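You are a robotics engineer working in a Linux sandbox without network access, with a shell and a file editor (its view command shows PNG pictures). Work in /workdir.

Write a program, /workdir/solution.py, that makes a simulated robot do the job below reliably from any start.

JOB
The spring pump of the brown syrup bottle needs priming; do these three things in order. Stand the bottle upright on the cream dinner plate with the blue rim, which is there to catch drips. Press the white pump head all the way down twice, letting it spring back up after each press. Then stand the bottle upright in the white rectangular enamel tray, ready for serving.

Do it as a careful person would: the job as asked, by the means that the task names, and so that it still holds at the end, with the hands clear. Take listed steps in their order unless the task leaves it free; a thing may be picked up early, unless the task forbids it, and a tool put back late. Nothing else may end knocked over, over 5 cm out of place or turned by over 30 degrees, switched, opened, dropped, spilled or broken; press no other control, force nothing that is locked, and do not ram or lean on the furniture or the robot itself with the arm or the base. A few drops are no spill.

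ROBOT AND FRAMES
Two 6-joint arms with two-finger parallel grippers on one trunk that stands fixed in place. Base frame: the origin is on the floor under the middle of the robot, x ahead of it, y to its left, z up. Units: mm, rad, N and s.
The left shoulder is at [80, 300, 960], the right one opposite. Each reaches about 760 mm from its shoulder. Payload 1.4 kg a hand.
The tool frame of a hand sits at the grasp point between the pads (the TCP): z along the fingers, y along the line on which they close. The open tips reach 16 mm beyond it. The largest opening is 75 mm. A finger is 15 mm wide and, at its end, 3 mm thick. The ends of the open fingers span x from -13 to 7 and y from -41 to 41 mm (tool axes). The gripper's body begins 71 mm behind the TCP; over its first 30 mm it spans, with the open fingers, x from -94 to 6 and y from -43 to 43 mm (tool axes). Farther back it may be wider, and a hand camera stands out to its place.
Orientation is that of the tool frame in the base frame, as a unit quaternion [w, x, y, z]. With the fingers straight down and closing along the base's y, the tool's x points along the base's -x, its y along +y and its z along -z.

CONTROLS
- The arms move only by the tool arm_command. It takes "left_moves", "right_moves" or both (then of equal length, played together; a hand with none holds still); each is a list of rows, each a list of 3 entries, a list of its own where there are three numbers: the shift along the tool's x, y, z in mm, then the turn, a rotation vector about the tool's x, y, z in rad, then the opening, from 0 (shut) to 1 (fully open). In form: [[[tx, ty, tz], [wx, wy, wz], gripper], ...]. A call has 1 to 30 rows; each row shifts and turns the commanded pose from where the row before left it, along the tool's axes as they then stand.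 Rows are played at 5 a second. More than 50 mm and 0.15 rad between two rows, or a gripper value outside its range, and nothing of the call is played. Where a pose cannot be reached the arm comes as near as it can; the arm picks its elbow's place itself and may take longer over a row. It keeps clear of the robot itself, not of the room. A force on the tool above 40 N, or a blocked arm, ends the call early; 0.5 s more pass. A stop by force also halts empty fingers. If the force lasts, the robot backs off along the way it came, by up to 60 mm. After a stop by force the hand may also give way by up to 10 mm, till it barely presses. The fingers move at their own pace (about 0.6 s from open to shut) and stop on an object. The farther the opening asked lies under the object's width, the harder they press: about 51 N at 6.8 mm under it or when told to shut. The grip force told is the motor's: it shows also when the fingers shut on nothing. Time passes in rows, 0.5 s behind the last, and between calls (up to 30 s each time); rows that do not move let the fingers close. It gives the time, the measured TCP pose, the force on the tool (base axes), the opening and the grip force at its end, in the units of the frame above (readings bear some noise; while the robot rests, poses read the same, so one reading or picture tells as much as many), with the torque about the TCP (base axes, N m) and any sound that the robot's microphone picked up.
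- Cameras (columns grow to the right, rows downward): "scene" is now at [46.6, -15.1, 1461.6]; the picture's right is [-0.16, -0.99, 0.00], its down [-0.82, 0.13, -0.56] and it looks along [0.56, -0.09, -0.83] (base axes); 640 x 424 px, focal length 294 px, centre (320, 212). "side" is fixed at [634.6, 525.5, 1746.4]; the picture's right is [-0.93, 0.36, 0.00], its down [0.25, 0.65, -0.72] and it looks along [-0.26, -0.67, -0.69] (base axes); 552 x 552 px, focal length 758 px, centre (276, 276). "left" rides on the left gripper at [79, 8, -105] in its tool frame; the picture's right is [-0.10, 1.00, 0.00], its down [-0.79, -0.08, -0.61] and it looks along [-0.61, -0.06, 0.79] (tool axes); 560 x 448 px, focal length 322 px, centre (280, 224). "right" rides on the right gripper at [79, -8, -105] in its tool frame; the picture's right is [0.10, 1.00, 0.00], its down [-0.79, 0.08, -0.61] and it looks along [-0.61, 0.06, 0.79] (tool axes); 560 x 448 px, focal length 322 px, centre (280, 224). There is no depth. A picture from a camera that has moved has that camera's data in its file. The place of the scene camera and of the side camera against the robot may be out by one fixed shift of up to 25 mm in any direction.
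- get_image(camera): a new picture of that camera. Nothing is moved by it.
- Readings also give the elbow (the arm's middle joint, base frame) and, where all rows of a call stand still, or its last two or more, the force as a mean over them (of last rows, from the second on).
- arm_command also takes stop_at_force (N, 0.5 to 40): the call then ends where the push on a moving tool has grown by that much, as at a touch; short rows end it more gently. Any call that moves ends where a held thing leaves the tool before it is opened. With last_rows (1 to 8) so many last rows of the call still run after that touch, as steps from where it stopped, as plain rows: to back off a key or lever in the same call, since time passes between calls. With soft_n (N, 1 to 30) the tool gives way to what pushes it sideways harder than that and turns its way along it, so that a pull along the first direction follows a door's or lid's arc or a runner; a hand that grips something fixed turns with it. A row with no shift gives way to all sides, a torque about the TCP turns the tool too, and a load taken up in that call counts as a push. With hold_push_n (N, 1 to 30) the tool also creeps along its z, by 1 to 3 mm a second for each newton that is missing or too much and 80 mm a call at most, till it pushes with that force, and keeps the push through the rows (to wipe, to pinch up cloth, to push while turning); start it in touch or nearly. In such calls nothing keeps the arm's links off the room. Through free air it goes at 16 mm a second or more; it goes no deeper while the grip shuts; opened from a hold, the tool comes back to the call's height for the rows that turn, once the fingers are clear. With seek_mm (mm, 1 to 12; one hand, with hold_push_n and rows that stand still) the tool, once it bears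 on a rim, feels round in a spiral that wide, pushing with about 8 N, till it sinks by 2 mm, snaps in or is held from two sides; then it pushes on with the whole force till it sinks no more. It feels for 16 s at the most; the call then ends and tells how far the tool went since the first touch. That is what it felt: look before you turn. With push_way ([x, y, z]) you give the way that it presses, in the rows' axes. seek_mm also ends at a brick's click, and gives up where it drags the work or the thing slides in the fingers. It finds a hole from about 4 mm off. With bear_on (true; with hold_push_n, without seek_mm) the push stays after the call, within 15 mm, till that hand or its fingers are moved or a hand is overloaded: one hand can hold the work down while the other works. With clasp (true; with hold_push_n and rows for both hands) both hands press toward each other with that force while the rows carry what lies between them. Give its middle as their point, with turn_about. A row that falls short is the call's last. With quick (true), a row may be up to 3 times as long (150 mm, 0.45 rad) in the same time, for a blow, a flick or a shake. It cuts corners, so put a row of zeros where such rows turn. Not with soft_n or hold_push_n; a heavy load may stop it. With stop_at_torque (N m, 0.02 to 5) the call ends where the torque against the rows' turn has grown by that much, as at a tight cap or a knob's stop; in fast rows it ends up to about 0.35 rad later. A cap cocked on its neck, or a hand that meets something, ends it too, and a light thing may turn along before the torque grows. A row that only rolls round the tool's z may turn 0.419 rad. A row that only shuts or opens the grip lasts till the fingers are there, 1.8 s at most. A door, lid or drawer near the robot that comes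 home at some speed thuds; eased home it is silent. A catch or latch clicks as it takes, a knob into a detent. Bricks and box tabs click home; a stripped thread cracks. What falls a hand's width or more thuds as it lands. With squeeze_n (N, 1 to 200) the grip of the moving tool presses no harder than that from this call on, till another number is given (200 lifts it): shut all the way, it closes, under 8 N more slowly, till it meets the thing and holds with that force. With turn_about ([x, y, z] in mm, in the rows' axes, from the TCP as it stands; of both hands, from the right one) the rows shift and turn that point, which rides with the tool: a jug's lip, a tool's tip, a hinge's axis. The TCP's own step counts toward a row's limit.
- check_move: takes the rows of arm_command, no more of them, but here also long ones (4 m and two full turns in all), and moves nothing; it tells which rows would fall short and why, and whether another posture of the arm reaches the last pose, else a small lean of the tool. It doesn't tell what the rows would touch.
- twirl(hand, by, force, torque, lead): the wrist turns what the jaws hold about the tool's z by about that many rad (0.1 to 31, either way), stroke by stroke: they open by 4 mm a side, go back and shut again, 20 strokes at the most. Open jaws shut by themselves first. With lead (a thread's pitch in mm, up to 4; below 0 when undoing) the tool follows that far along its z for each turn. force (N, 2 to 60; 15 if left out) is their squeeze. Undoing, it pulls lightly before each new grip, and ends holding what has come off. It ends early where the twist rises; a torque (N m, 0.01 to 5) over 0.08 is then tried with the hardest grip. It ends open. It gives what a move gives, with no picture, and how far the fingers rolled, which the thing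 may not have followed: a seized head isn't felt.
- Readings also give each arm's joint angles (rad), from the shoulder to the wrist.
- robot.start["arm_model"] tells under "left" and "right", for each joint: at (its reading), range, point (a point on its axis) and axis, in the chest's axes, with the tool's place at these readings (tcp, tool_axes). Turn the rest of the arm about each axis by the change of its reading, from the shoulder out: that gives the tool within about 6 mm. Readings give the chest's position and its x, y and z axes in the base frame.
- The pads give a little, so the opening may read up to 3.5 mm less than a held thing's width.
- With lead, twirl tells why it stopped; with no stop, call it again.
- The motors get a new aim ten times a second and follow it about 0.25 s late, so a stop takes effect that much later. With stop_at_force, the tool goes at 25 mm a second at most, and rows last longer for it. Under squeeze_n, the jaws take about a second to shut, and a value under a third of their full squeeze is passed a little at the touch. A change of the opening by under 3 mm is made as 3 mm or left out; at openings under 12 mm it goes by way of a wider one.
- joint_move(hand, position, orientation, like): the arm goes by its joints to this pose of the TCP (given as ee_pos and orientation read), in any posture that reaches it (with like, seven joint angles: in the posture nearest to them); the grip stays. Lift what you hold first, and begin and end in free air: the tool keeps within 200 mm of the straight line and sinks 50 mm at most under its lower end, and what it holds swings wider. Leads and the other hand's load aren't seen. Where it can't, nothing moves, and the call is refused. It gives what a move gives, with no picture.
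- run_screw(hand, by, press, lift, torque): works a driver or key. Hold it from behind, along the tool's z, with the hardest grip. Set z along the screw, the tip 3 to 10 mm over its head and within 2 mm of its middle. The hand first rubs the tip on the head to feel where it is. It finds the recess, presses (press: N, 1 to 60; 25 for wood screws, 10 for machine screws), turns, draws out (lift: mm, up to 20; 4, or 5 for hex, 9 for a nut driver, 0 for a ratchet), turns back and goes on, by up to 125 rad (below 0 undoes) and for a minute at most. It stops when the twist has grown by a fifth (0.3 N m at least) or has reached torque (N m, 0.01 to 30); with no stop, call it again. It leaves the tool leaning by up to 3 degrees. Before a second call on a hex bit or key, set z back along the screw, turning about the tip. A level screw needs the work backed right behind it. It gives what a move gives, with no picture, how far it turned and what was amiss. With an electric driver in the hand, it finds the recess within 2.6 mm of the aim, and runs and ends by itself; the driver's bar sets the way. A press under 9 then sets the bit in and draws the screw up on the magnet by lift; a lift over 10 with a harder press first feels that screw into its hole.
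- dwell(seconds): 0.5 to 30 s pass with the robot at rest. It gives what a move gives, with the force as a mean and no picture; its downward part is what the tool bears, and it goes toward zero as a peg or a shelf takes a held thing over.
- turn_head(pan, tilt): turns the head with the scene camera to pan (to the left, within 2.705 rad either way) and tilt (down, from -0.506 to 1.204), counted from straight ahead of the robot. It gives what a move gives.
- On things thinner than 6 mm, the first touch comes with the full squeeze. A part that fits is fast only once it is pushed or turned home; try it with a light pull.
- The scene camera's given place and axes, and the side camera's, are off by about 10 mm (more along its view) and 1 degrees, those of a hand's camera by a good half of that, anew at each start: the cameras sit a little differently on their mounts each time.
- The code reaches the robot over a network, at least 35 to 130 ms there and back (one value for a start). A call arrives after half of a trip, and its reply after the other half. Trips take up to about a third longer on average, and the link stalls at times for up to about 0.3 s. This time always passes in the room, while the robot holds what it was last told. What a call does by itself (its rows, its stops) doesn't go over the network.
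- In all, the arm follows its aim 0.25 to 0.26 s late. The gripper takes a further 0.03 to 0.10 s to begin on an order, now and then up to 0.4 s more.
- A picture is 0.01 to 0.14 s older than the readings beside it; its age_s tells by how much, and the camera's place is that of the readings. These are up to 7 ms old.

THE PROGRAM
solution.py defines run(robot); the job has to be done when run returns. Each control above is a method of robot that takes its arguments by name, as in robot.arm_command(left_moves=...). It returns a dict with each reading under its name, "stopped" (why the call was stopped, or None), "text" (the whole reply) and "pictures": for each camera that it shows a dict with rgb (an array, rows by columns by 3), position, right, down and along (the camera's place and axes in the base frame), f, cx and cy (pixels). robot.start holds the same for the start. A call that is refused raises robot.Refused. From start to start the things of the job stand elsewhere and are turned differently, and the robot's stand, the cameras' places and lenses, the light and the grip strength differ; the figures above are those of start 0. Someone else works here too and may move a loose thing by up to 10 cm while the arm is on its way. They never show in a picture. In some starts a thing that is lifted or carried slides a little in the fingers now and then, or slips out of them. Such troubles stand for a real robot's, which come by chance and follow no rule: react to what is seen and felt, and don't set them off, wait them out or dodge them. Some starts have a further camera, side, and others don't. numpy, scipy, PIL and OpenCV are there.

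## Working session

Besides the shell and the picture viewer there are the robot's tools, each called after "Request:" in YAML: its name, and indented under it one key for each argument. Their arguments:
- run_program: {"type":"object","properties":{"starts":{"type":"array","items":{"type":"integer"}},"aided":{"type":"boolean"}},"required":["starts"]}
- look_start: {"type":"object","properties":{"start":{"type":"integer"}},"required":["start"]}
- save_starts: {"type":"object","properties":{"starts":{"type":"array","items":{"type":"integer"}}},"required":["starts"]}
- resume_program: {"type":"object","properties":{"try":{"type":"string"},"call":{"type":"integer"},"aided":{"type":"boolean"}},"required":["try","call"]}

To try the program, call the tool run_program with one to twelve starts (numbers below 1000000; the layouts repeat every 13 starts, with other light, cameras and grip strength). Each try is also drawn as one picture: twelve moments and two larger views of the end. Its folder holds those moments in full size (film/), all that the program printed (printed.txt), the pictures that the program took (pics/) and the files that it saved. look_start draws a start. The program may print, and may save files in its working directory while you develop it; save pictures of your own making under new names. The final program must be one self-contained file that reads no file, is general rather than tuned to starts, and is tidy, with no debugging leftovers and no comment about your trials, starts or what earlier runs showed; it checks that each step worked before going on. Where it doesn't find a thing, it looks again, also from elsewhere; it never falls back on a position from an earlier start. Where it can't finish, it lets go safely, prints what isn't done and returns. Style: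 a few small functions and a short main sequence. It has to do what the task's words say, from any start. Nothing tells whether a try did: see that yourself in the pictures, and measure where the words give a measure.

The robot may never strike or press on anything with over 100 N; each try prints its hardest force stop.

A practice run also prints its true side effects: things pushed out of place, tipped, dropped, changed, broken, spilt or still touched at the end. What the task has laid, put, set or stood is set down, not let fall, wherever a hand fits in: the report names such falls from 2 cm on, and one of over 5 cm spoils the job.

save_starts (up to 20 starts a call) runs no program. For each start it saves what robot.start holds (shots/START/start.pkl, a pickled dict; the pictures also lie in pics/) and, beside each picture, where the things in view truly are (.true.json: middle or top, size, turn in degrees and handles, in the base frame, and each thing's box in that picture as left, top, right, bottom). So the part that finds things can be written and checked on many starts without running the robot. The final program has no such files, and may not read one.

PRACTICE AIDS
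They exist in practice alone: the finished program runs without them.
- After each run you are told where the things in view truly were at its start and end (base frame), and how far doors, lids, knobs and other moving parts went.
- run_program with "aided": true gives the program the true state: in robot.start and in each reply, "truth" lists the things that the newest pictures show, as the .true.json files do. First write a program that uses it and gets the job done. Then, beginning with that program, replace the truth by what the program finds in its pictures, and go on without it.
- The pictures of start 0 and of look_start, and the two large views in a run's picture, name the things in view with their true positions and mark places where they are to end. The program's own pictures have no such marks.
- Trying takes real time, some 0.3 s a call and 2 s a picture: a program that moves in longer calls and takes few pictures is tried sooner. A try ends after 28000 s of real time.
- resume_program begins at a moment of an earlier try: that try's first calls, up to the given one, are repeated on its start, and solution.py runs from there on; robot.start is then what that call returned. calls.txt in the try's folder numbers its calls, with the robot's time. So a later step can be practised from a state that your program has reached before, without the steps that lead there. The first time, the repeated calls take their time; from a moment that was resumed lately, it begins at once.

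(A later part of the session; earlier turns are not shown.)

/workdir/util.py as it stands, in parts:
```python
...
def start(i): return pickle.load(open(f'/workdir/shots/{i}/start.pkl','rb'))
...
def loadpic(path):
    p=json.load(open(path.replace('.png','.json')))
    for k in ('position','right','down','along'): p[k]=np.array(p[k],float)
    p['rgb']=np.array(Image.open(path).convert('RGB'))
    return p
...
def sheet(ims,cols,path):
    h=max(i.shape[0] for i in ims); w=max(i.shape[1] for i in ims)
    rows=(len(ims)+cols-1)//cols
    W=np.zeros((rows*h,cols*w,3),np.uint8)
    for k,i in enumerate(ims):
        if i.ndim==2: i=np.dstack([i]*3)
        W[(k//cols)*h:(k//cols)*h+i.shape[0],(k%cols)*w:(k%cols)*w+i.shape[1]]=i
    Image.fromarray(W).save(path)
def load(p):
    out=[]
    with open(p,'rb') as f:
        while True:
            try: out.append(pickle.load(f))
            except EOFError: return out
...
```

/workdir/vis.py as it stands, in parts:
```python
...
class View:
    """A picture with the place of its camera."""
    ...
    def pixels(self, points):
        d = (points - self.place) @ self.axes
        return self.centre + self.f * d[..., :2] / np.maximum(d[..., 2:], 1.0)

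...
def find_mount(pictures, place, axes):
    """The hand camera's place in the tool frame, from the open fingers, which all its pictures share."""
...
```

Request:
run_program:
  starts: [148,149,150,151,152,153,154,155,156,157,158,159]

```text
start 148: the program ran to its end; ended at 235 s after 266 calls; force stops 0; side effects: none; picture: runs/032_start148/film.png
truly, at the start (base frame, mm): cocoa syrup bottle middle [638.0, 77.0, 977.0], turned 152.0 degrees; dirty plate middle [517.0, -259.0, 912.0], turned 86.0 degrees; syrup pump middle [649.0, 97.0, 1080.0], slid to -0.0 (shut 0.0, open 16.0); enamel tray middle [496.0, 319.0, 915.0], turned -134.0 degrees; right window cupboard door middle [408.0, -254.0, 504.0], turned to 0.0 degrees (shut 0.0, open 88.0); top kitchen drawer middle [610.0, 623.0, 752.0], slid to 0.0 (shut 0.0, open 432.0); left window cupboard door middle [408.0, 189.0, 503.0], turned to 0.0 degrees (shut 0.0, open 100.0)
truly, at the end (base frame, mm): cocoa syrup bottle middle [513.0, 326.0, 981.0], turned 134.0 degrees; dirty plate middle [517.0, -259.0, 912.0], turned 86.0 degrees; syrup pump middle [529.0, 342.0, 1084.0], slid to -0.0 (shut 0.0, open 16.0); enamel tray middle [496.0, 319.0, 915.0], turned -134.0 degrees
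truly, parts that move: syrup pump slides from 0 (shut) to 16 (open) mm: -0 at the start, -0 to 16 on the way, -0 at the end; right window cupboard door turns from 0 (shut) to 88 (open) degrees: 0 at the start, 0 to 0 on the way, 0 at the end; top kitchen drawer slides from 0 (shut) to 432 (open) mm: 0 at the start, 0 to 0 on the way, 0 at the end; left window cupboard door turns from 0 (shut) to 100 (open) degrees: 0 at the start, 0 to 0 on the way, 0 at the end
The bottle is primed and stands in the tray.

start 149: the program ran to its end; ended at 245 s after 303 calls; force stops 0; side effects: none; picture: runs/032_start149/film.png
truly, at the start (base frame, mm): cocoa syrup bottle middle [632.0, -68.0, 977.0], turned -88.0 degrees; dirty plate middle [561.0, -295.0, 912.0], turned -92.0 degrees; syrup pump middle [609.0, -69.0, 1080.0], slid to -0.0 (shut 0.0, open 16.0); enamel tray middle [527.0, 213.0, 915.0], turned -103.0 degrees; top kitchen drawer middle [610.0, 473.0, 752.0], slid to 0.0 (shut 0.0, open 432.0); right window cupboard door middle [408.0, -404.0, 504.0], turned to 0.0 degrees (shut 0.0, open 88.0)
truly, at the end (base frame, mm): cocoa syrup bottle middle [520.0, 197.0, 981.0], turned 72.0 degrees; dirty plate middle [561.0, -295.0, 912.0], turned -92.0 degrees; syrup pump middle [541.0, 190.0, 1084.0], slid to -0.0 (shut 0.0, open 16.0); enamel tray middle [527.0, 213.0, 915.0], turned -103.0 degrees
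truly, parts that move: syrup pump slides from 0 (shut) to 16 (open) mm: -0 at the start, -0 to 16 on the way, -0 at the end; top kitchen drawer slides from 0 (shut) to 432 (open) mm: 0 at the start, 0 to 0 on the way, 0 at the end; right window cupboard door turns from 0 (shut) to 88 (open) degrees: 0 at the start, 0 to 0 on the way, 0 at the end
Setback: the hand's camera does not make out the bottle.
The bottle is primed and stands in the tray.

start 150: the program ran to its end; ended at 397 s after 420 calls; force stops 0; side effects: none; picture: runs/032_start150/film.png
truly, at the start (base frame, mm): cocoa syrup bottle middle [463.0, -53.0, 977.0], turned 86.0 degrees; dirty plate middle [581.0, -341.0, 912.0], turned -166.0 degrees; syrup pump middle [486.0, -55.0, 1080.0], slid to -0.0 (shut 0.0, open 16.0); enamel tray middle [515.0, 361.0, 915.0], turned -119.0 degrees; right window cupboard door middle [408.0, -304.0, 504.0], turned to 0.0 degrees (shut 0.0, open 88.0); left window cupboard door middle [408.0, 139.0, 503.0], turned to 0.0 degrees (shut 0.0, open 100.0); top kitchen drawer middle [610.0, 573.0, 752.0], slid to 0.0 (shut 0.0, open 432.0)
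truly, at the end (base frame, mm): cocoa syrup bottle middle [604.0, -364.0, 982.0], turned 125.0 degrees; dirty plate middle [582.0, -341.0, 912.0], turned -166.0 degrees; syrup pump middle [623.0, -351.0, 1085.0], slid to -0.0 (shut 0.0, open 16.0); enamel tray middle [515.0, 361.0, 915.0], turned -119.0 degrees
truly, parts that move: syrup pump slides from 0 (shut) to 16 (open) mm: -0 at the start, -0 to -0 on the way, -0 at the end; right window cupboard door turns from 0 (shut) to 88 (open) degrees: 0 at the start, 0 to 0 on the way, 0 at the end; left window cupboard door turns from 0 (shut) to 100 (open) degrees: 0 at the start, 0 to 0 on the way, 0 at the end; top kitchen drawer slides from 0 (shut) to 432 (open) mm: 0 at the start, 0 to 0 on the way, 0 at the end
Setback: the bottle has been moved.
Setback: the fingers missed the collar.
Setback: the fingertips are off the pump head.
Setback: the fingers missed the collar.
Setback: the fingers missed the collar.
Setback: the fingers missed the collar.
Setback: the fingers missed the collar.
Setback: the fingers missed the collar.
Setback: the fingers missed the collar.
Setback: the fingers missed the collar.
Setback: the fingers missed the collar.
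Setback: the fingers missed the collar.
Setback: the fingers missed the collar.
Setback: the fingers missed the collar.
Not done: press the pump twice; stand the bottle in the tray

start 151: the program ran to its end; ended at 264 s after 305 calls; force stops 0; side effects: none; picture: runs/032_start151/film.png
truly, at the start (base frame, mm): cocoa syrup bottle middle [413.0, -80.0, 977.0], turned -163.0 degrees; dirty plate middle [431.0, -315.0, 912.0], turned 98.0 degrees; syrup pump middle [406.0, -58.0, 1080.0], slid to -0.0 (shut 0.0, open 16.0); enamel tray middle [459.0, 268.0, 915.0], turned 115.0 degrees; white tub middle [672.0, 110.0, 925.0], turned -90.0 degrees
truly, at the end (base frame, mm): cocoa syrup bottle middle [466.0, 256.0, 981.0], turned -134.0 degrees; dirty plate middle [431.0, -315.0, 912.0], turned 98.0 degrees; syrup pump middle [449.0, 272.0, 1084.0], slid to -0.0 (shut 0.0, open 16.0); enamel tray middle [459.0, 268.0, 915.0], turned 114.0 degrees
truly, parts that move: syrup pump slides from 0 (shut) to 16 (open) mm: -0 at the start, -0 to 16 on the way, -0 at the end; top kitchen drawer slides from 0 (shut) to 432 (open) mm: 0 at the start, 0 to 0 on the way, 0 at the end
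Setback: the bottle has been moved.
The bottle is primed and stands in the tray.

start 152: the program ran to its end; ended at 339 s after 368 calls; force stops 0; side effects: none; picture: runs/032_start152/film.png
truly, at the start (base frame, mm): cocoa syrup bottle middle [472.0, 55.0, 977.0], turned 19.0 degrees; dirty plate middle [467.0, -273.0, 912.0], turned -82.0 degrees; syrup pump middle [479.0, 33.0, 1080.0], slid to -0.0 (shut 0.0, open 16.0); enamel tray middle [502.0, 351.0, 915.0], turned -31.0 degrees; left window cupboard door middle [408.0, 189.0, 503.0], turned to 0.0 degrees (shut 0.0, open 100.0); right window cupboard door middle [408.0, -254.0, 504.0], turned to 0.0 degrees (shut 0.0, open 88.0)
truly, at the end (base frame, mm): cocoa syrup bottle middle [499.0, 344.0, 981.0], turned 149.0 degrees; dirty plate middle [467.0, -273.0, 912.0], turned -82.0 degrees; syrup pump middle [510.0, 364.0, 1084.0], slid to -0.0 (shut 0.0, open 16.0); enamel tray middle [502.0, 351.0, 915.0], turned -31.0 degrees
truly, parts that move: syrup pump slides from 0 (shut) to 16 (open) mm: -0 at the start, -0 to 16 on the way, -0 at the end; left window cupboard door turns from 0 (shut) to 100 (open) degrees: 0 at the start, 0 to 0 on the way, 0 at the end; right window cupboard door turns from 0 (shut) to 88 (open) degrees: 0 at the start, 0 to 0 on the way, 0 at the end; top kitchen drawer slides from 0 (shut) to 432 (open) mm: 0 at the start, 0 to 0 on the way, 0 at the end
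Setback: the bottle may have been moved.
Setback: the bottle may have been moved.
The bottle is primed and stands in the tray.

start 153: the program ran to its end; ended at 194 s after 226 calls; force stops 0; side effects: none; picture: runs/032_start153/film.png
truly, at the start (base frame, mm): cocoa syrup bottle middle [504.0, 22.0, 977.0], turned -137.0 degrees; dirty plate middle [542.0, -326.0, 912.0], turned -62.0 degrees; syrup pump middle [488.0, 39.0, 1080.0], slid to -0.0 (shut 0.0, open 16.0); enamel tray middle [572.0, 254.0, 915.0], turned 12.0 degrees; left window cupboard door middle [408.0, 239.0, 503.0], turned to 0.0 degrees (shut 0.0, open 100.0); right window cupboard door middle [408.0, -204.0, 504.0], turned to 0.0 degrees (shut 0.0, open 88.0)
truly, at the end (base frame, mm): cocoa syrup bottle middle [537.0, 242.0, 981.0], turned -142.0 degrees; dirty plate middle [542.0, -326.0, 912.0], turned -63.0 degrees; syrup pump middle [523.0, 260.0, 1084.0], slid to -0.0 (shut 0.0, open 16.0); enamel tray middle [572.0, 254.0, 915.0], turned 12.0 degrees
truly, parts that move: syrup pump slides from 0 (shut) to 16 (open) mm: -0 at the start, -0 to 16 on the way, -0 at the end; left window cupboard door turns from 0 (shut) to 100 (open) degrees: 0 at the start, 0 to 0 on the way, 0 at the end; right window cupboard door turns from 0 (shut) to 88 (open) degrees: 0 at the start, 0 to 0 on the way, 0 at the end
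The bottle is primed and stands in the tray.

start 154: the program ran to its end; ended at 290 s after 343 calls; force stops 0; side effects: none; picture: runs/032_start154/film.png
truly, at the start (base frame, mm): cocoa syrup bottle middle [541.0, -45.0, 977.0], turned 65.0 degrees; dirty plate middle [689.0, -293.0, 912.0], turned 30.0 degrees; syrup pump middle [562.0, -55.0, 1080.0], slid to -0.0 (shut 0.0, open 16.0); enamel tray middle [592.0, 277.0, 915.0], turned 9.0 degrees; right window cupboard door middle [508.0, -304.0, 504.0], turned to 0.0 degrees (shut 0.0, open 88.0)
truly, at the end (base frame, mm): cocoa syrup bottle middle [584.0, 276.0, 981.0], turned 131.0 degrees; dirty plate middle [689.0, -293.0, 912.0], turned 30.0 degrees; syrup pump middle [601.0, 291.0, 1084.0], slid to -0.0 (shut 0.0, open 16.0); enamel tray middle [592.0, 277.0, 915.0], turned 9.0 degrees
truly, parts that move: syrup pump slides from 0 (shut) to 16 (open) mm: -0 at the start, -0 to 16 on the way, -0 at the end; right window cupboard door turns from 0 (shut) to 88 (open) degrees: 0 at the start, 0 to 0 on the way, 0 at the end; top kitchen drawer slides from 0 (shut) to 432 (open) mm: 0 at the start, 0 to 0 on the way, 0 at the end
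Setback: stopped (right hand): the arm was blocked (hand on something outside); the commanded pose is now the measured one.
Setback: stopped (right hand): the arm was blocked (hand on something outside); the commanded pose is now the measured one.
The bottle is primed and stands in the tray.

start 155: the program ran to its end; ended at 183 s after 234 calls; force stops 0; side effects: none; picture: runs/032_start155/film.png
truly, at the start (base frame, mm): cocoa syrup bottle middle [662.0, 89.0, 977.0], turned 22.0 degrees; dirty plate middle [434.0, -157.0, 912.0], turned -75.0 degrees; syrup pump middle [670.0, 68.0, 1080.0], slid to -0.0 (shut 0.0, open 16.0); enamel tray middle [473.0, 210.0, 915.0], turned -72.0 degrees; dirty mug middle [771.0, -230.0, 948.0], turned 180.0 degrees; kitchen roll middle [830.0, -390.0, 1015.0], turned -90.0 degrees; tin of board oil middle [810.0, -50.0, 911.0], turned -90.0 degrees
truly, at the end (base frame, mm): cocoa syrup bottle middle [463.0, 208.0, 981.0], turned 27.0 degrees; dirty plate middle [434.0, -157.0, 912.0], turned -75.0 degrees; syrup pump middle [474.0, 188.0, 1084.0], slid to -0.0 (shut 0.0, open 16.0); enamel tray middle [473.0, 210.0, 915.0], turned -72.0 degrees
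truly, parts that move: syrup pump slides from 0 (shut) to 16 (open) mm: -0 at the start, -0 to 16 on the way, -0 at the end
The bottle is primed and stands in the tray.

start 156: the program ran to its end; ended at 263 s after 320 calls; force stops 0; side effects: none; picture: runs/032_start156/film.png
truly, at the start (base frame, mm): cocoa syrup bottle middle [421.0, -81.0, 977.0], turned -73.0 degrees; dirty plate middle [505.0, -417.0, 912.0], turned 173.0 degrees; syrup pump middle [399.0, -88.0, 1080.0], slid to -0.0 (shut 0.0, open 16.0); enamel tray middle [496.0, 88.0, 915.0], turned -7.0 degrees
truly, at the end (base frame, mm): cocoa syrup bottle middle [494.0, 90.0, 981.0], turned 51.0 degrees; dirty plate middle [505.0, -417.0, 912.0], turned 173.0 degrees; syrup pump middle [511.0, 76.0, 1084.0], slid to -0.0 (shut 0.0, open 16.0); enamel tray middle [496.0, 88.0, 915.0], turned -7.0 degrees
truly, parts that move: syrup pump slides from 0 (shut) to 16 (open) mm: -0 at the start, -0 to 16 on the way, -0 at the end
Setback: the hand's camera does not make out the bottle.
The bottle is primed and stands in the tray.

start 157: the program ran to its end; ended at 289 s after 334 calls; force stops 0; side effects: none; picture: runs/032_start157/film.png
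truly, at the start (base frame, mm): cocoa syrup bottle middle [504.0, -47.0, 977.0], turned -62.0 degrees; dirty plate middle [584.0, -318.0, 912.0], turned 125.0 degrees; syrup pump middle [484.0, -58.0, 1080.0], slid to -0.0 (shut 0.0, open 16.0); enamel tray middle [496.0, 313.0, 915.0], turned -51.0 degrees; left window cupboard door middle [408.0, 239.0, 503.0], turned to 0.0 degrees (shut 0.0, open 100.0); right window cupboard door middle [408.0, -204.0, 504.0], turned to 0.0 degrees (shut 0.0, open 88.0)
truly, at the end (base frame, mm): cocoa syrup bottle middle [483.0, 307.0, 981.0], turned 136.0 degrees; dirty plate middle [584.0, -318.0, 912.0], turned 125.0 degrees; syrup pump middle [499.0, 324.0, 1084.0], slid to -0.0 (shut 0.0, open 16.0); enamel tray middle [496.0, 313.0, 915.0], turned -51.0 degrees
truly, parts that move: syrup pump slides from 0 (shut) to 16 (open) mm: -0 at the start, -0 to 16 on the way, -0 at the end; left window cupboard door turns from 0 (shut) to 100 (open) degrees: 0 at the start, 0 to 0 on the way, 0 at the end; right window cupboard door turns from 0 (shut) to 88 (open) degrees: 0 at the start, 0 to 0 on the way, 0 at the end
The bottle is primed and stands in the tray.

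start 158: the program ran to its end; ended at 319 s after 362 calls; force stops 0; side effects: none; picture: runs/032_start158/film.png
truly, at the start (base frame, mm): cocoa syrup bottle middle [501.0, 35.0, 977.0], turned 20.0 degrees; dirty plate middle [606.0, -176.0, 912.0], turned 163.0 degrees; syrup pump middle [509.0, 13.0, 1080.0], slid to -0.0 (shut 0.0, open 16.0); enamel tray middle [494.0, 437.0, 915.0], turned -83.0 degrees; right window cupboard door middle [408.0, -304.0, 504.0], turned to 0.0 degrees (shut 0.0, open 88.0); left window cupboard door middle [408.0, 139.0, 503.0], turned to 0.0 degrees (shut 0.0, open 100.0); top kitchen drawer middle [610.0, 573.0, 752.0], slid to 0.0 (shut 0.0, open 432.0)
truly, at the end (base frame, mm): cocoa syrup bottle middle [504.0, 436.0, 981.0], turned 147.0 degrees; dirty plate middle [606.0, -176.0, 912.0], turned 163.0 degrees; syrup pump middle [517.0, 455.0, 1084.0], slid to -0.0 (shut 0.0, open 16.0); enamel tray middle [494.0, 437.0, 915.0], turned -83.0 degrees
truly, parts that move: syrup pump slides from 0 (shut) to 16 (open) mm: -0 at the start, -0 to 16 on the way, -0 at the end; right window cupboard door turns from 0 (shut) to 88 (open) degrees: 0 at the start, 0 to 0 on the way, 0 at the end; left window cupboard door turns from 0 (shut) to 100 (open) degrees: 0 at the start, 0 to 0 on the way, 0 at the end; top kitchen drawer slides from 0 (shut) to 432 (open) mm: 0 at the start, 0 to 0 on the way, 0 at the end; shutter crank turns from 0 (shut) to 3600 (open) degrees: 2614.7 at the start, 2614.7 to 2614.7 on the way, 2614.7 at the end
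Setback: the bottle has been moved.
The bottle is primed and stands in the tray.

start 159: the program ran to its end; ended at 196 s after 245 calls; force stops 0; side effects: none; picture: runs/032_start159/film.png
truly, at the start (base frame, mm): cocoa syrup bottle middle [485.0, 40.0, 977.0], turned -147.0 degrees; dirty plate middle [600.0, -278.0, 912.0], turned 91.0 degrees; syrup pump middle [473.0, 59.0, 1080.0], slid to -0.0 (shut 0.0, open 16.0); enamel tray middle [473.0, 305.0, 915.0], turned -72.0 degrees; right window cupboard door middle [408.0, -304.0, 504.0], turned to 0.0 degrees (shut 0.0, open 88.0); left window cupboard door middle [408.0, 139.0, 503.0], turned to 0.0 degrees (shut 0.0, open 100.0)
truly, at the end (base frame, mm): cocoa syrup bottle middle [488.0, 273.0, 981.0], turned -120.0 degrees; dirty plate middle [600.0, -278.0, 912.0], turned 91.0 degrees; syrup pump middle [468.0, 284.0, 1084.0], slid to -0.0 (shut 0.0, open 16.0); enamel tray middle [473.0, 305.0, 915.0], turned -72.0 degrees
truly, parts that move: syrup pump slides from 0 (shut) to 16 (open) mm: -0 at the start, -0 to 16 on the way, -0 at the end; right window cupboard door turns from 0 (shut) to 88 (open) degrees: 0 at the start, 0 to 0 on the way, 0 at the end; left window cupboard door turns from 0 (shut) to 100 (open) degrees: 0 at the start, 0 to 0 on the way, 0 at the end; shutter crank turns from 0 (shut) to 3600 (open) degrees: 2614.7 at the start, 2614.7 to 2614.7 on the way, 2614.7 at the end; top kitchen drawer slides from 0 (shut) to 432 (open) mm: 0 at the start, 0 to 0 on the way, 0 at the end
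Setback: the bottle may have been moved.
The bottle is primed and stands in the tray.
```

View /workdir/runs/032_start150/film.png

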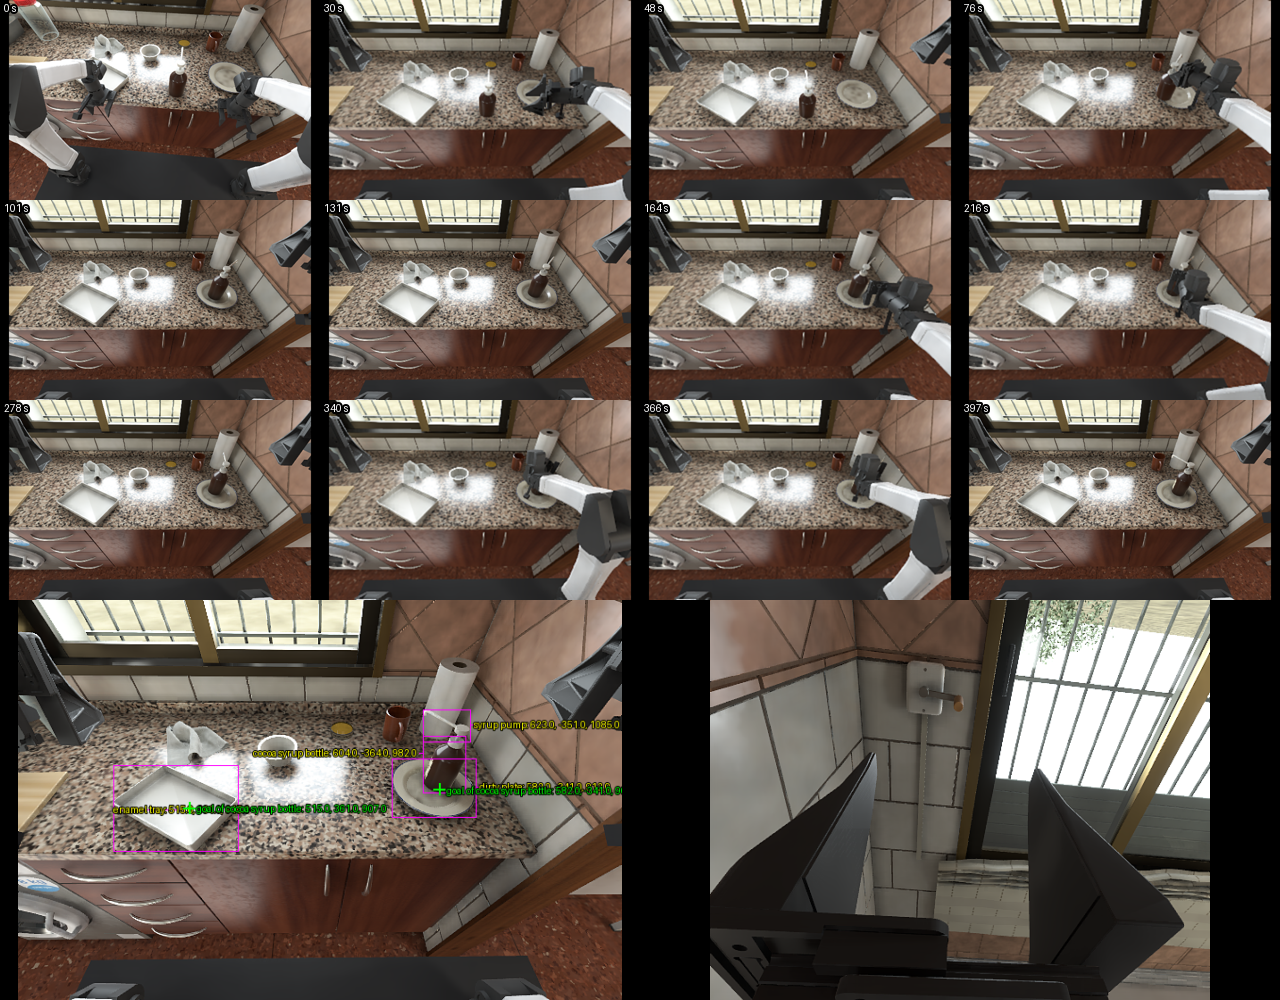

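```bash
cd /workdir && cat seq.py; python3 seq.py runs/032_start150; ls runs/032_start150 runs/032_start150/pics; head -20 runs/032_start150/calls.txt; cat runs/032_start150/pics/004_scene.json
```

```text
import sys,glob,os
for d in sys.argv[1:]:
    fs=[f for f in sorted(glob.glob(d+'/pics/*.png'),key=lambda f:int(os.path.basename(f).split('_')[0])) if not os.path.basename(f).startswith('000')]
    it=iter(fs); s=''
    for l in open(d+'/calls.txt'):
        w=l.split(); k={'joint_move':'j','arm_command':'A','turn_head':'t'}.get(w[3])
        if not k:
            f=os.path.basename(next(it)); k='[S%s@%s]'%(f[:3],w[0]) if 'scene' in f else f[4]
        if len(w)>4: k+='<%s:%s>'%(w[0],' '.join(w[4:])[:50])
        s+=k
    print(d,s)
runs/032_start150 jjt[S004@4]rjrjjrjjrjjrjAAjjjjjj[S029@26]jjjrjrjjrjjrjr[S046@41]AjAAjjjjjj[S059@52]jjjrjjjrjrjrjrAjjjjjjjjjjjjjjjjjjjj[S100@88]jj[S103@91]jjjjjjjjjjjjAAjjjjjj[S127@112][S128@113]jjjrAjjjrjjrjjrjrjrjrjrjjAAjjjjjj[S166@147]jjjrjjrjjrjrjrAjAAjjjjjj[S193@172]jjjrjjrjjrjjrjrAjAAjjjjjj[S221@198]jjjrjjrjjrjrjrAjAAjjjjjj[S248@223]jjjrjjrjjrjrjrAjAAjjjjjj[S275@248]jjjrjjrjjrjrjrAjAAjjjjjj[S301@273]jjjrjjrjjrjjrjrAjAAjjjjjj[S328@299]jjrjrjjrjrjrjrAjAAjjjj[S352@322]jjrjrjjrjrjrAjAAjjjj[S374@343]jjjrjjrjjrjjrjrAjAAjjjjjj[S401@369]jjjrjjrjjrjjrjrAjAAjjjjjj[S428@395]jjjrjjrjjrjjrjrAjAAjjjjjj
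runs/032_start150:
calls.txt
film
film.png
pics
printed.txt
solution.py

runs/032_start150/pics:
000_left.json
000_left.png
000_right.json
000_right.png
000_scene.json
000_scene.png
000_side.json
000_side.png
004_scene.json
004_scene.png
005_right.json
005_right.png
007_right.json
007_right.png
011_right.json
011_right.png
014_right.json
014_right.png
018_right.json
018_right.png
029_scene.json
029_scene.png
034_right.json
034_right.png
036_right.json
036_right.png
039_right.json
039_right.png
043_right.json
043_right.png
045_right.json
045_right.png
046_scene.json
046_scene.png
059_scene.json
059_scene.png
064_right.json
064_right.png
068_right.json
068_right.png
070_right.json
070_right.png
073_right.json
073_right.png
075_right.json
075_right.png
100_scene.json
100_scene.png
103_scene.json
103_scene.png
127_scene.json
127_scene.png
128_scene.json
128_scene.png
132_right.json
132_right.png
138_right.json
138_right.png
141_right.json
141_right.png
145_right.json
145_right.png
147_right.json
147_right.png
149_right.json
149_right.png
151_right.json
151_right.png
153_right.json
153_right.png
166_scene.json
166_scene.png
170_right.json
170_right.png
174_right.json
174_right.png
177_right.json
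177_right.png
179_right.json
179_right.png
181_right.json
181_right.png
193_scene.json
193_scene.png
197_right.json
197_right.png
201_right.json
201_right.png
204_right.json
204_right.png
207_right.json
207_right.png
209_right.json
209_right.png
221_scene.json
221_scene.png
225_right.json
225_right.png
228_right.json
228_right.png
232_right.json
232_right.png
234_right.json
234_right.png
236_right.json
236_right.png
248_scene.json
248_scene.png
252_right.json
252_right.png
255_right.json
255_right.png
259_right.json
259_right.png
261_right.json
261_right.png
263_right.json
263_right.png
275_scene.json
275_scene.png
279_right.json
279_right.png
282_right.json
282_right.png
285_right.json
285_right.png
287_right.json
287_right.png
290_right.json
290_right.png
301_scene.json
301_scene.png
305_right.json
305_right.png
308_right.json
308_right.png
311_right.json
311_right.png
314_right.json
314_right.png
317_right.json
317_right.png
328_scene.json
328_scene.png
331_right.json
331_right.png
333_right.json
333_right.png
336_right.json
336_right.png
338_right.json
338_right.png
340_right.json
340_right.png
342_right.json
342_right.png
352_scene.json
352_scene.png
355_right.json
355_right.png
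357_right.json
357_right.png
360_right.json
360_right.png
362_right.json
362_right.png
364_right.json
364_right.png
374_scene.json
374_scene.png
378_right.json
378_right.png
381_right.json
381_right.png
384_right.json
384_right.png
387_right.json
387_right.png
389_right.json
389_right.png
401_scene.json
401_scene.png
405_right.json
405_right.png
408_right.json
408_right.png
411_right.json
411_right.png
414_right.json
414_right.png
416_right.json
416_right.png
428_scene.json
428_scene.png
432_right.json
432_right.png
435_right.json
435_right.png
438_right.json
438_right.png
441_right.json
441_right.png
443_right.json
443_right.png
1 1.2 s joint_move
2 2.5 s joint_move
3 3.6 s turn_head
4 3.7 s get_image
5 6.6 s get_image
6 7.7 s joint_move
7 7.8 s get_image
8 8.7 s joint_move
9 9.6 s joint_move
10 9.7 s get_image
11 12.0 s joint_move
12 12.9 s joint_move
13 13.0 s get_image
14 14.2 s joint_move
15 15.0 s joint_move
16 15.1 s get_image
17 16.6 s joint_move
18 17.9 s arm_command
19 19.3 s arm_command
20 20.2 s joint_move
{"position": [58.6, -0.1, 1473.7], "right": [-0.0014, -1.0, 0.0], "down": [-0.7516, 0.0011, -0.6596], "along": [0.6596, -0.0009, -0.7516], "f": 286.0, "cx": 320.0, "cy": 212.0, "age_s": 0.041}
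```

```bash
cd /workdir && python3 - <<'E'
import util,cv2,numpy as np
ims=[]
for k in (45,75,147,153,181,209,236,263,290,342,389,443):
    p=util.loadpic('runs/032_start150/pics/%03d_right.png'%k); im=np.clip(255*(p['rgb']/255.)**0.7,0,255).astype(np.uint8)
    im=cv2.resize(im,None,fx=0.75,fy=0.75,interpolation=cv2.INTER_AREA); cv2.putText(im,str(k),(4,20),0,0.7,(255,255,0),2); ims.append(im)
util.sheet(ims,4,'m1.png')
E
cat runs/032_start150/printed.txt | head -5; cat t_mount.py | head -40
```

```text
Setback: the bottle has been moved.
Setback: the fingers missed the collar.
Setback: the fingertips are off the pump head.
Setback: the fingers missed the collar.
Setback: the fingers missed the collar.
from util import *
from base import pose
import vis,time
from vis import *
np.set_printoptions(precision=1,suppress=True,linewidth=200)
L={i:pickle.load(open(f'runs/004_start{i}/log.pkl','rb')) for i in range(12)}
ims=[];M={};D=[]
for i in L:
  for h in('left','right'):
    s=start(i);p,R=pose(s,h);v=View(s['pictures'][h])
    pl,ax=R.T@(v.place-p),R.T@v.axes
    out=[]
    for n in (2,3):
        pics=([s['pictures'][h]]+[e['pic'] for e in L[i] if e['cam']==h])[:n]
        t=time.time();pl2,ax2,sup=find_mount(pics,pl,ax)
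        out.append(f'{pl2-pl} {np.degrees(Rot.from_matrix(ax2@ax.T).as_rotvec())} {sup:.2f}')
    print(i,h[0],*out,round(time.time()-t,1));M[i,h]=pl2,ax2;D.append(pl2-pl)
    v.place,v.axes=pl2,ax2
    im=np.mean([q['rgb'] for q in pics],0).astype(np.uint8)
    for sg in(1,-1): cv2.polylines(im,[np.int32(v.pixels(np.array(FINGER_OUTLINE)*[1,sg,1])*16)],False,(0,255,0),1,cv2.LINE_AA,4)
    ims.append(im[130:330,110:460])
print(np.mean(D,0),np.std(D,0))
pickle.dump(M,open('mounts.pkl','wb'));sheet(ims,4,'pics/a.png')
```

View /workdir/m1.png

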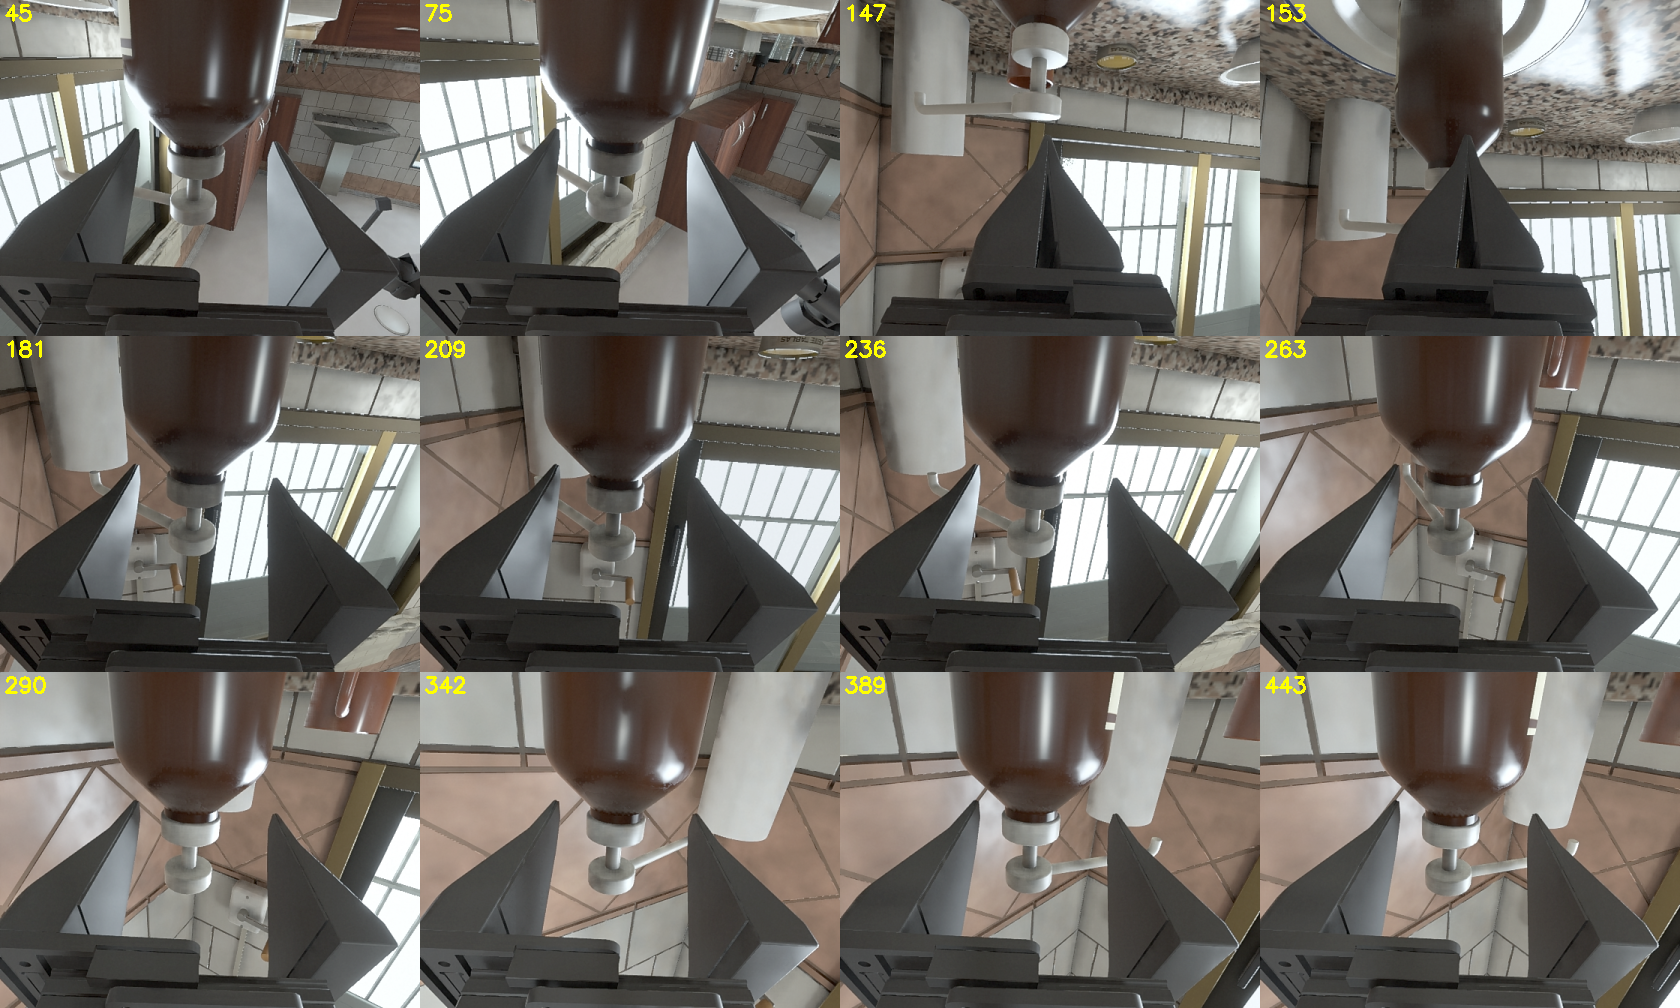

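```bash
cd /workdir && cat > t_mount2.py <<'E'
"""Replay the mount fit of every unaided run from its open-finger pictures."""
import sys,re,os,glob,pickle,json,numpy as np,util,solution as S
from multiprocessing import Pool
from scipy.spatial.transform import Rotation as Rot
np.set_printoptions(precision=1,suppress=True,linewidth=200)
def open_pics(d):
    fs=[f for f in sorted(glob.glob(d+'/pics/*.png'),key=lambda f:int(os.path.basename(f).split('_')[0])) if not os.path.basename(f).startswith('000')]
    it=iter(fs); seq=''; out={h:[d+'/pics/000_%s.png'%h] for h in ('left','right')}; shut=False
    for c in [l.split()[3] for l in open(d+'/calls.txt') if l[0].isdigit()]:
        k={'joint_move':'j','arm_command':'a','turn_head':'t'}.get(c)
        if k=='a': shut=not seq.endswith('a')
        if not k:
            f=next(it); k='S' if 'scene' in f else 'h'
            if k=='h' and not shut: out['left' if 'left' in f else 'right'].append(f)
        seq+=k
    return {h:v[:6] for h,v in out.items() if len(v)>=4}
if __name__=='__main__':
    print(open_pics('runs/032_start150'))
    print(json.load(open('runs/032_start150/pics/000_right.json')))
E
python3 t_mount2.py; ls shots | tr '\n' ' '
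```

```text
{'right': ['runs/032_start150/pics/000_right.png', 'runs/032_start150/pics/005_right.png', 'runs/032_start150/pics/007_right.png', 'runs/032_start150/pics/011_right.png', 'runs/032_start150/pics/014_right.png', 'runs/032_start150/pics/018_right.png']}
{'position': [225.5, -308.7, 988.9], 'right': [-0.1054, 0.9944, 0.0052], 'down': [0.7852, 0.08, 0.614], 'along': [0.6101, 0.0688, -0.7892], 'f': 322.3, 'cx': 280.0, 'cy': 224.0, 'age_s': 0.034}
0 1 10 11 119 12 13 14 15 16 17 18 19 2 3 4 5 6 7 8 9 
```

Request:
save_starts:
  starts: [148,149,150,151,152,153,154,155,156,157,158,159]

```text
shots/148: start.pkl, pics/000_scene.true.json, pics/000_right.true.json, pics/000_left.true.json, pics/000_side.true.json
shots/149: start.pkl, pics/000_scene.true.json, pics/000_right.true.json, pics/000_left.true.json, pics/000_side.true.json
shots/150: start.pkl, pics/000_scene.true.json, pics/000_right.true.json, pics/000_left.true.json, pics/000_side.true.json
shots/151: start.pkl, pics/000_scene.true.json, pics/000_right.true.json, pics/000_left.true.json, pics/000_side.true.json
shots/152: start.pkl, pics/000_scene.true.json, pics/000_right.true.json, pics/000_left.true.json, pics/000_side.true.json
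shots/153: start.pkl, pics/000_scene.true.json, pics/000_right.true.json, pics/000_left.true.json, pics/000_side.true.json
shots/154: start.pkl, pics/000_scene.true.json, pics/000_right.true.json, pics/000_left.true.json, pics/000_side.true.json
shots/155: start.pkl, pics/000_scene.true.json, pics/000_right.true.json, pics/000_left.true.json, pics/000_side.true.json
shots/156: start.pkl, pics/000_scene.true.json, pics/000_right.true.json, pics/000_left.true.json, pics/000_side.true.json
shots/157: start.pkl, pics/000_scene.true.json, pics/000_right.true.json, pics/000_left.true.json, pics/000_side.true.json
shots/158: start.pkl, pics/000_scene.true.json, pics/000_right.true.json, pics/000_left.true.json, pics/000_side.true.json
shots/159: start.pkl, pics/000_scene.true.json, pics/000_right.true.json, pics/000_left.true.json, pics/000_side.true.json
```

```bash
cd /workdir && cat > t_mount3.py <<'E'
from t_mount2 import *
import cv2
def told(n,h):
    s=util.start(n); v=S.View(s['pictures'][h]); R=Rot.from_quat(np.roll(s[h+'_orientation'],-1)).as_matrix()
    return R.T@(v.place-np.array(s[h+'_ee_pos'])),R.T@v.axes
if __name__=='__main__':
    ims=[]
    for d in sorted(glob.glob('runs/032_start*')):
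        n=int(d.split('start')[1])
        for h,fs in open_pics(d).items():
            pl,ax=told(n,h); P=[util.loadpic(f) for f in fs]; out=''
            for k in (4,5,6):
                p2,a2=S.find_mount(P[:k],pl,ax); out+=f' | {p2-pl} {np.degrees(Rot.from_matrix(a2@ax.T).as_rotvec())}'
            print(n,h[0],pl,'f',P[0]['f'],out)
            if n in (150,148):
                v=S.View(P[0]); v.place,v.axes=p2,a2; im=np.clip(255*(np.mean([q['rgb'] for q in P],0)/255)**0.6,0,255).astype(np.uint8); im=cv2.resize(im,None,fx=2,fy=2,interpolation=cv2.INTER_CUBIC)
                for sg in (1,-1): cv2.polylines(im,[np.int32((2*v.pixels(np.array(S.FINGER_OUTLINE)*[1,sg,1])+.5)*16)],False,(0,255,0),1,cv2.LINE_AA,4)
                ims.append(im[280:800,100:1100])
    util.sheet(ims,2,'m1.png')
E
python3 t_mount3.py
```

```text
148 l [  80.     7.8 -105.2] f 322.3  | [4.5 2.  2.1] [-0.1  0.7  0.5] | [4.5 2.  2.2] [-0.1  0.6  0.5] | [4.7 1.5 2.7] [-0.2  0.5  0.4]
148 r [  77.7   -7.3 -104.8] f 322.3  | [ 3.8 -0.9 -3.7] [ 0.3  0.1 -0.1] | [ 3.8 -0.9 -3.7] [ 0.3  0.1 -0.1] | [ 3.8 -0.9 -3.7] [ 0.3  0.1 -0.1]
149 l [  78.4    8.1 -105. ] f 322.3  | [-1.1 -2.4  0.2] [ 0.8  0.  -0.4] | [-0.9 -2.1  0.2] [ 0.8 -0.2 -0.3] | [-1.1 -2.4  0.3] [ 0.8 -0.1 -0.4]
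149 r [  79.6   -8.5 -104.4] f 322.3  | [-2.8  0.4  0.5] [-0.2  0.2  0.1] | [-2.5  0.5  0.3] [-0.2  0.1  0.1] | [-2.4  0.5  0.4] [-0.2 -0.   0.2]
150 r [  80.    -8.2 -104.6] f 322.3  | [-5.6  2.9  2.7] [-0.1 -0.4 -0.3] | [-5.7  3.2  2.6] [-0.  -0.3 -0.2] | [  6.6   8.9 -19.7] [-0.4 -0.3  0.2]
151 r [  79.    -6.8 -104.7] f 322.3  | [-7.4 -2.7  1. ] [-0.2 -0.  -0. ] | [-7.2 -2.5  1.7] [-0.3 -0.1  0.2] | [-7.1 -2.6  1.8] [-0.4 -0.2  0.1]
152 l [  79.8    8.  -105.5] f 322.3  | [-3.8  2.6  3.7] [0.  0.2 0.2] | [-3.6  2.5  3.7] [0.  0.1 0.1] | [-3.9  2.8  3.9] [0.  0.1 0.3]
152 r [  78.    -7.5 -104.7] f 322.3  | [ 6.4  4.7 -9.8] [-0.3 -0.2  0.1] | [ 6.3  4.9 -9.8] [-0.2 -0.1  0.2] | [ 6.4  5.1 -9.8] [-0.2 -0.2  0.3]
153 r [  78.2   -7.6 -104.5] f 322.3  | [5.4 0.8 1.5] [ 0.1  0.1 -0.6] | [5.4 1.2 1.7] [ 0.1  0.1 -0.4] | [5.4 1.3 1.7] [ 0.1  0.1 -0.4]
154 l [  79.7    7.  -105.5] f 322.3  | [0.2 3.4 5.1] [0.4 0.4 0. ] | [0.9 3.4 5. ] [ 0.5  0.  -0.1] | [0.8 3.3 5.2] [ 0.5  0.  -0.1]
154 r [  79.2   -6.5 -104.7] f 322.3  | [ 2.6  0.2 -2. ] [0.  0.1 0.1] | [ 2.6 -0.  -1.8] [ 0.   0.  -0.1] | [ 2.6 -0.1 -1.7] [ 0.   0.  -0.1]
155 l [  80.1    7.7 -105.5] f 322.3  | [-9.9  1.6  7.3] [ 0.1 -0.1  0.1] | [-9.6  0.9  7.7] [ 0.1 -0.3 -0.4] | [-10.    1.4   7.4] [ 0.  -0.1 -0. ]
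155 r [  79.    -7.  -104.4] f 322.3  | [-3.2 -0.7  8.2] [-0.2 -0.2  0. ] | [-3.2 -0.7  8.2] [-0.2 -0.2  0. ] | [-3.2 -0.7  8.2] [-0.2 -0.2  0. ]
156 l [  78.9    6.7 -105.2] f 322.3  | [-2.8  1.1  7. ] [-0.1  0.  -0. ] | [-3.   1.3  6.9] [-0.  0.  0.] | [-3.   1.2  6.8] [-0.1  0.   0. ]
156 r [  79.9   -7.1 -104.5] f 322.3  | [-10.9  -1.5   3.7] [ 0.3 -0.2 -0.5] | [-10.8  -1.5   3.8] [ 0.3 -0.2 -0.4] | [-11.   -1.8   4.2] [ 0.1 -0.2 -0.5]
157 l [  78.8    8.6 -105.2] f 322.3  | [ 5.5  2.8 -2.4] [ 0.4 -0.2  0.1] | [ 5.6  2.6 -2.4] [ 0.4 -0.3  0. ] | [ 5.4  2.6 -2.8] [ 0.4 -0.1 -0. ]
157 r [  78.5   -8.7 -104.8] f 322.3  | [-2.1  1.3  3.3] [ 0.3  0.2 -0.2] | [-2.2  1.4  3.6] [ 0.2  0.2 -0.2] | [-2.2  1.4  3.5] [ 0.2  0.2 -0.1]
158 l [  80.3    8.1 -105.3] f 322.3  | [-4.3  0.4  6.5] [-0.2  0.3  0.1] | [-4.3  0.7  7.1] [-0.   0.2  0.2] | [-4.4  0.6  6.8] [-0.2  0.4  0.2]
158 r [  78.    -7.5 -104.2] f 322.3  | [ 1.8 -1.2 -5.2] [-0.4 -0.2  0.1] | [ 1.7 -1.4 -5.1] [-0.5 -0.2  0.1] | [ 1.6 -1.3 -5.1] [-0.5 -0.2  0.1]
159 r [  78.8   -6.6 -104.6] f 322.3  | [ 0.2 -2.4 -2.7] [-0.  -0.4 -0.2] | [-0.3 -2.3 -1.8] [-0.1 -0.3 -0.2] | [-0.2 -2.4 -2.2] [-0.  -0.3 -0.2]
```

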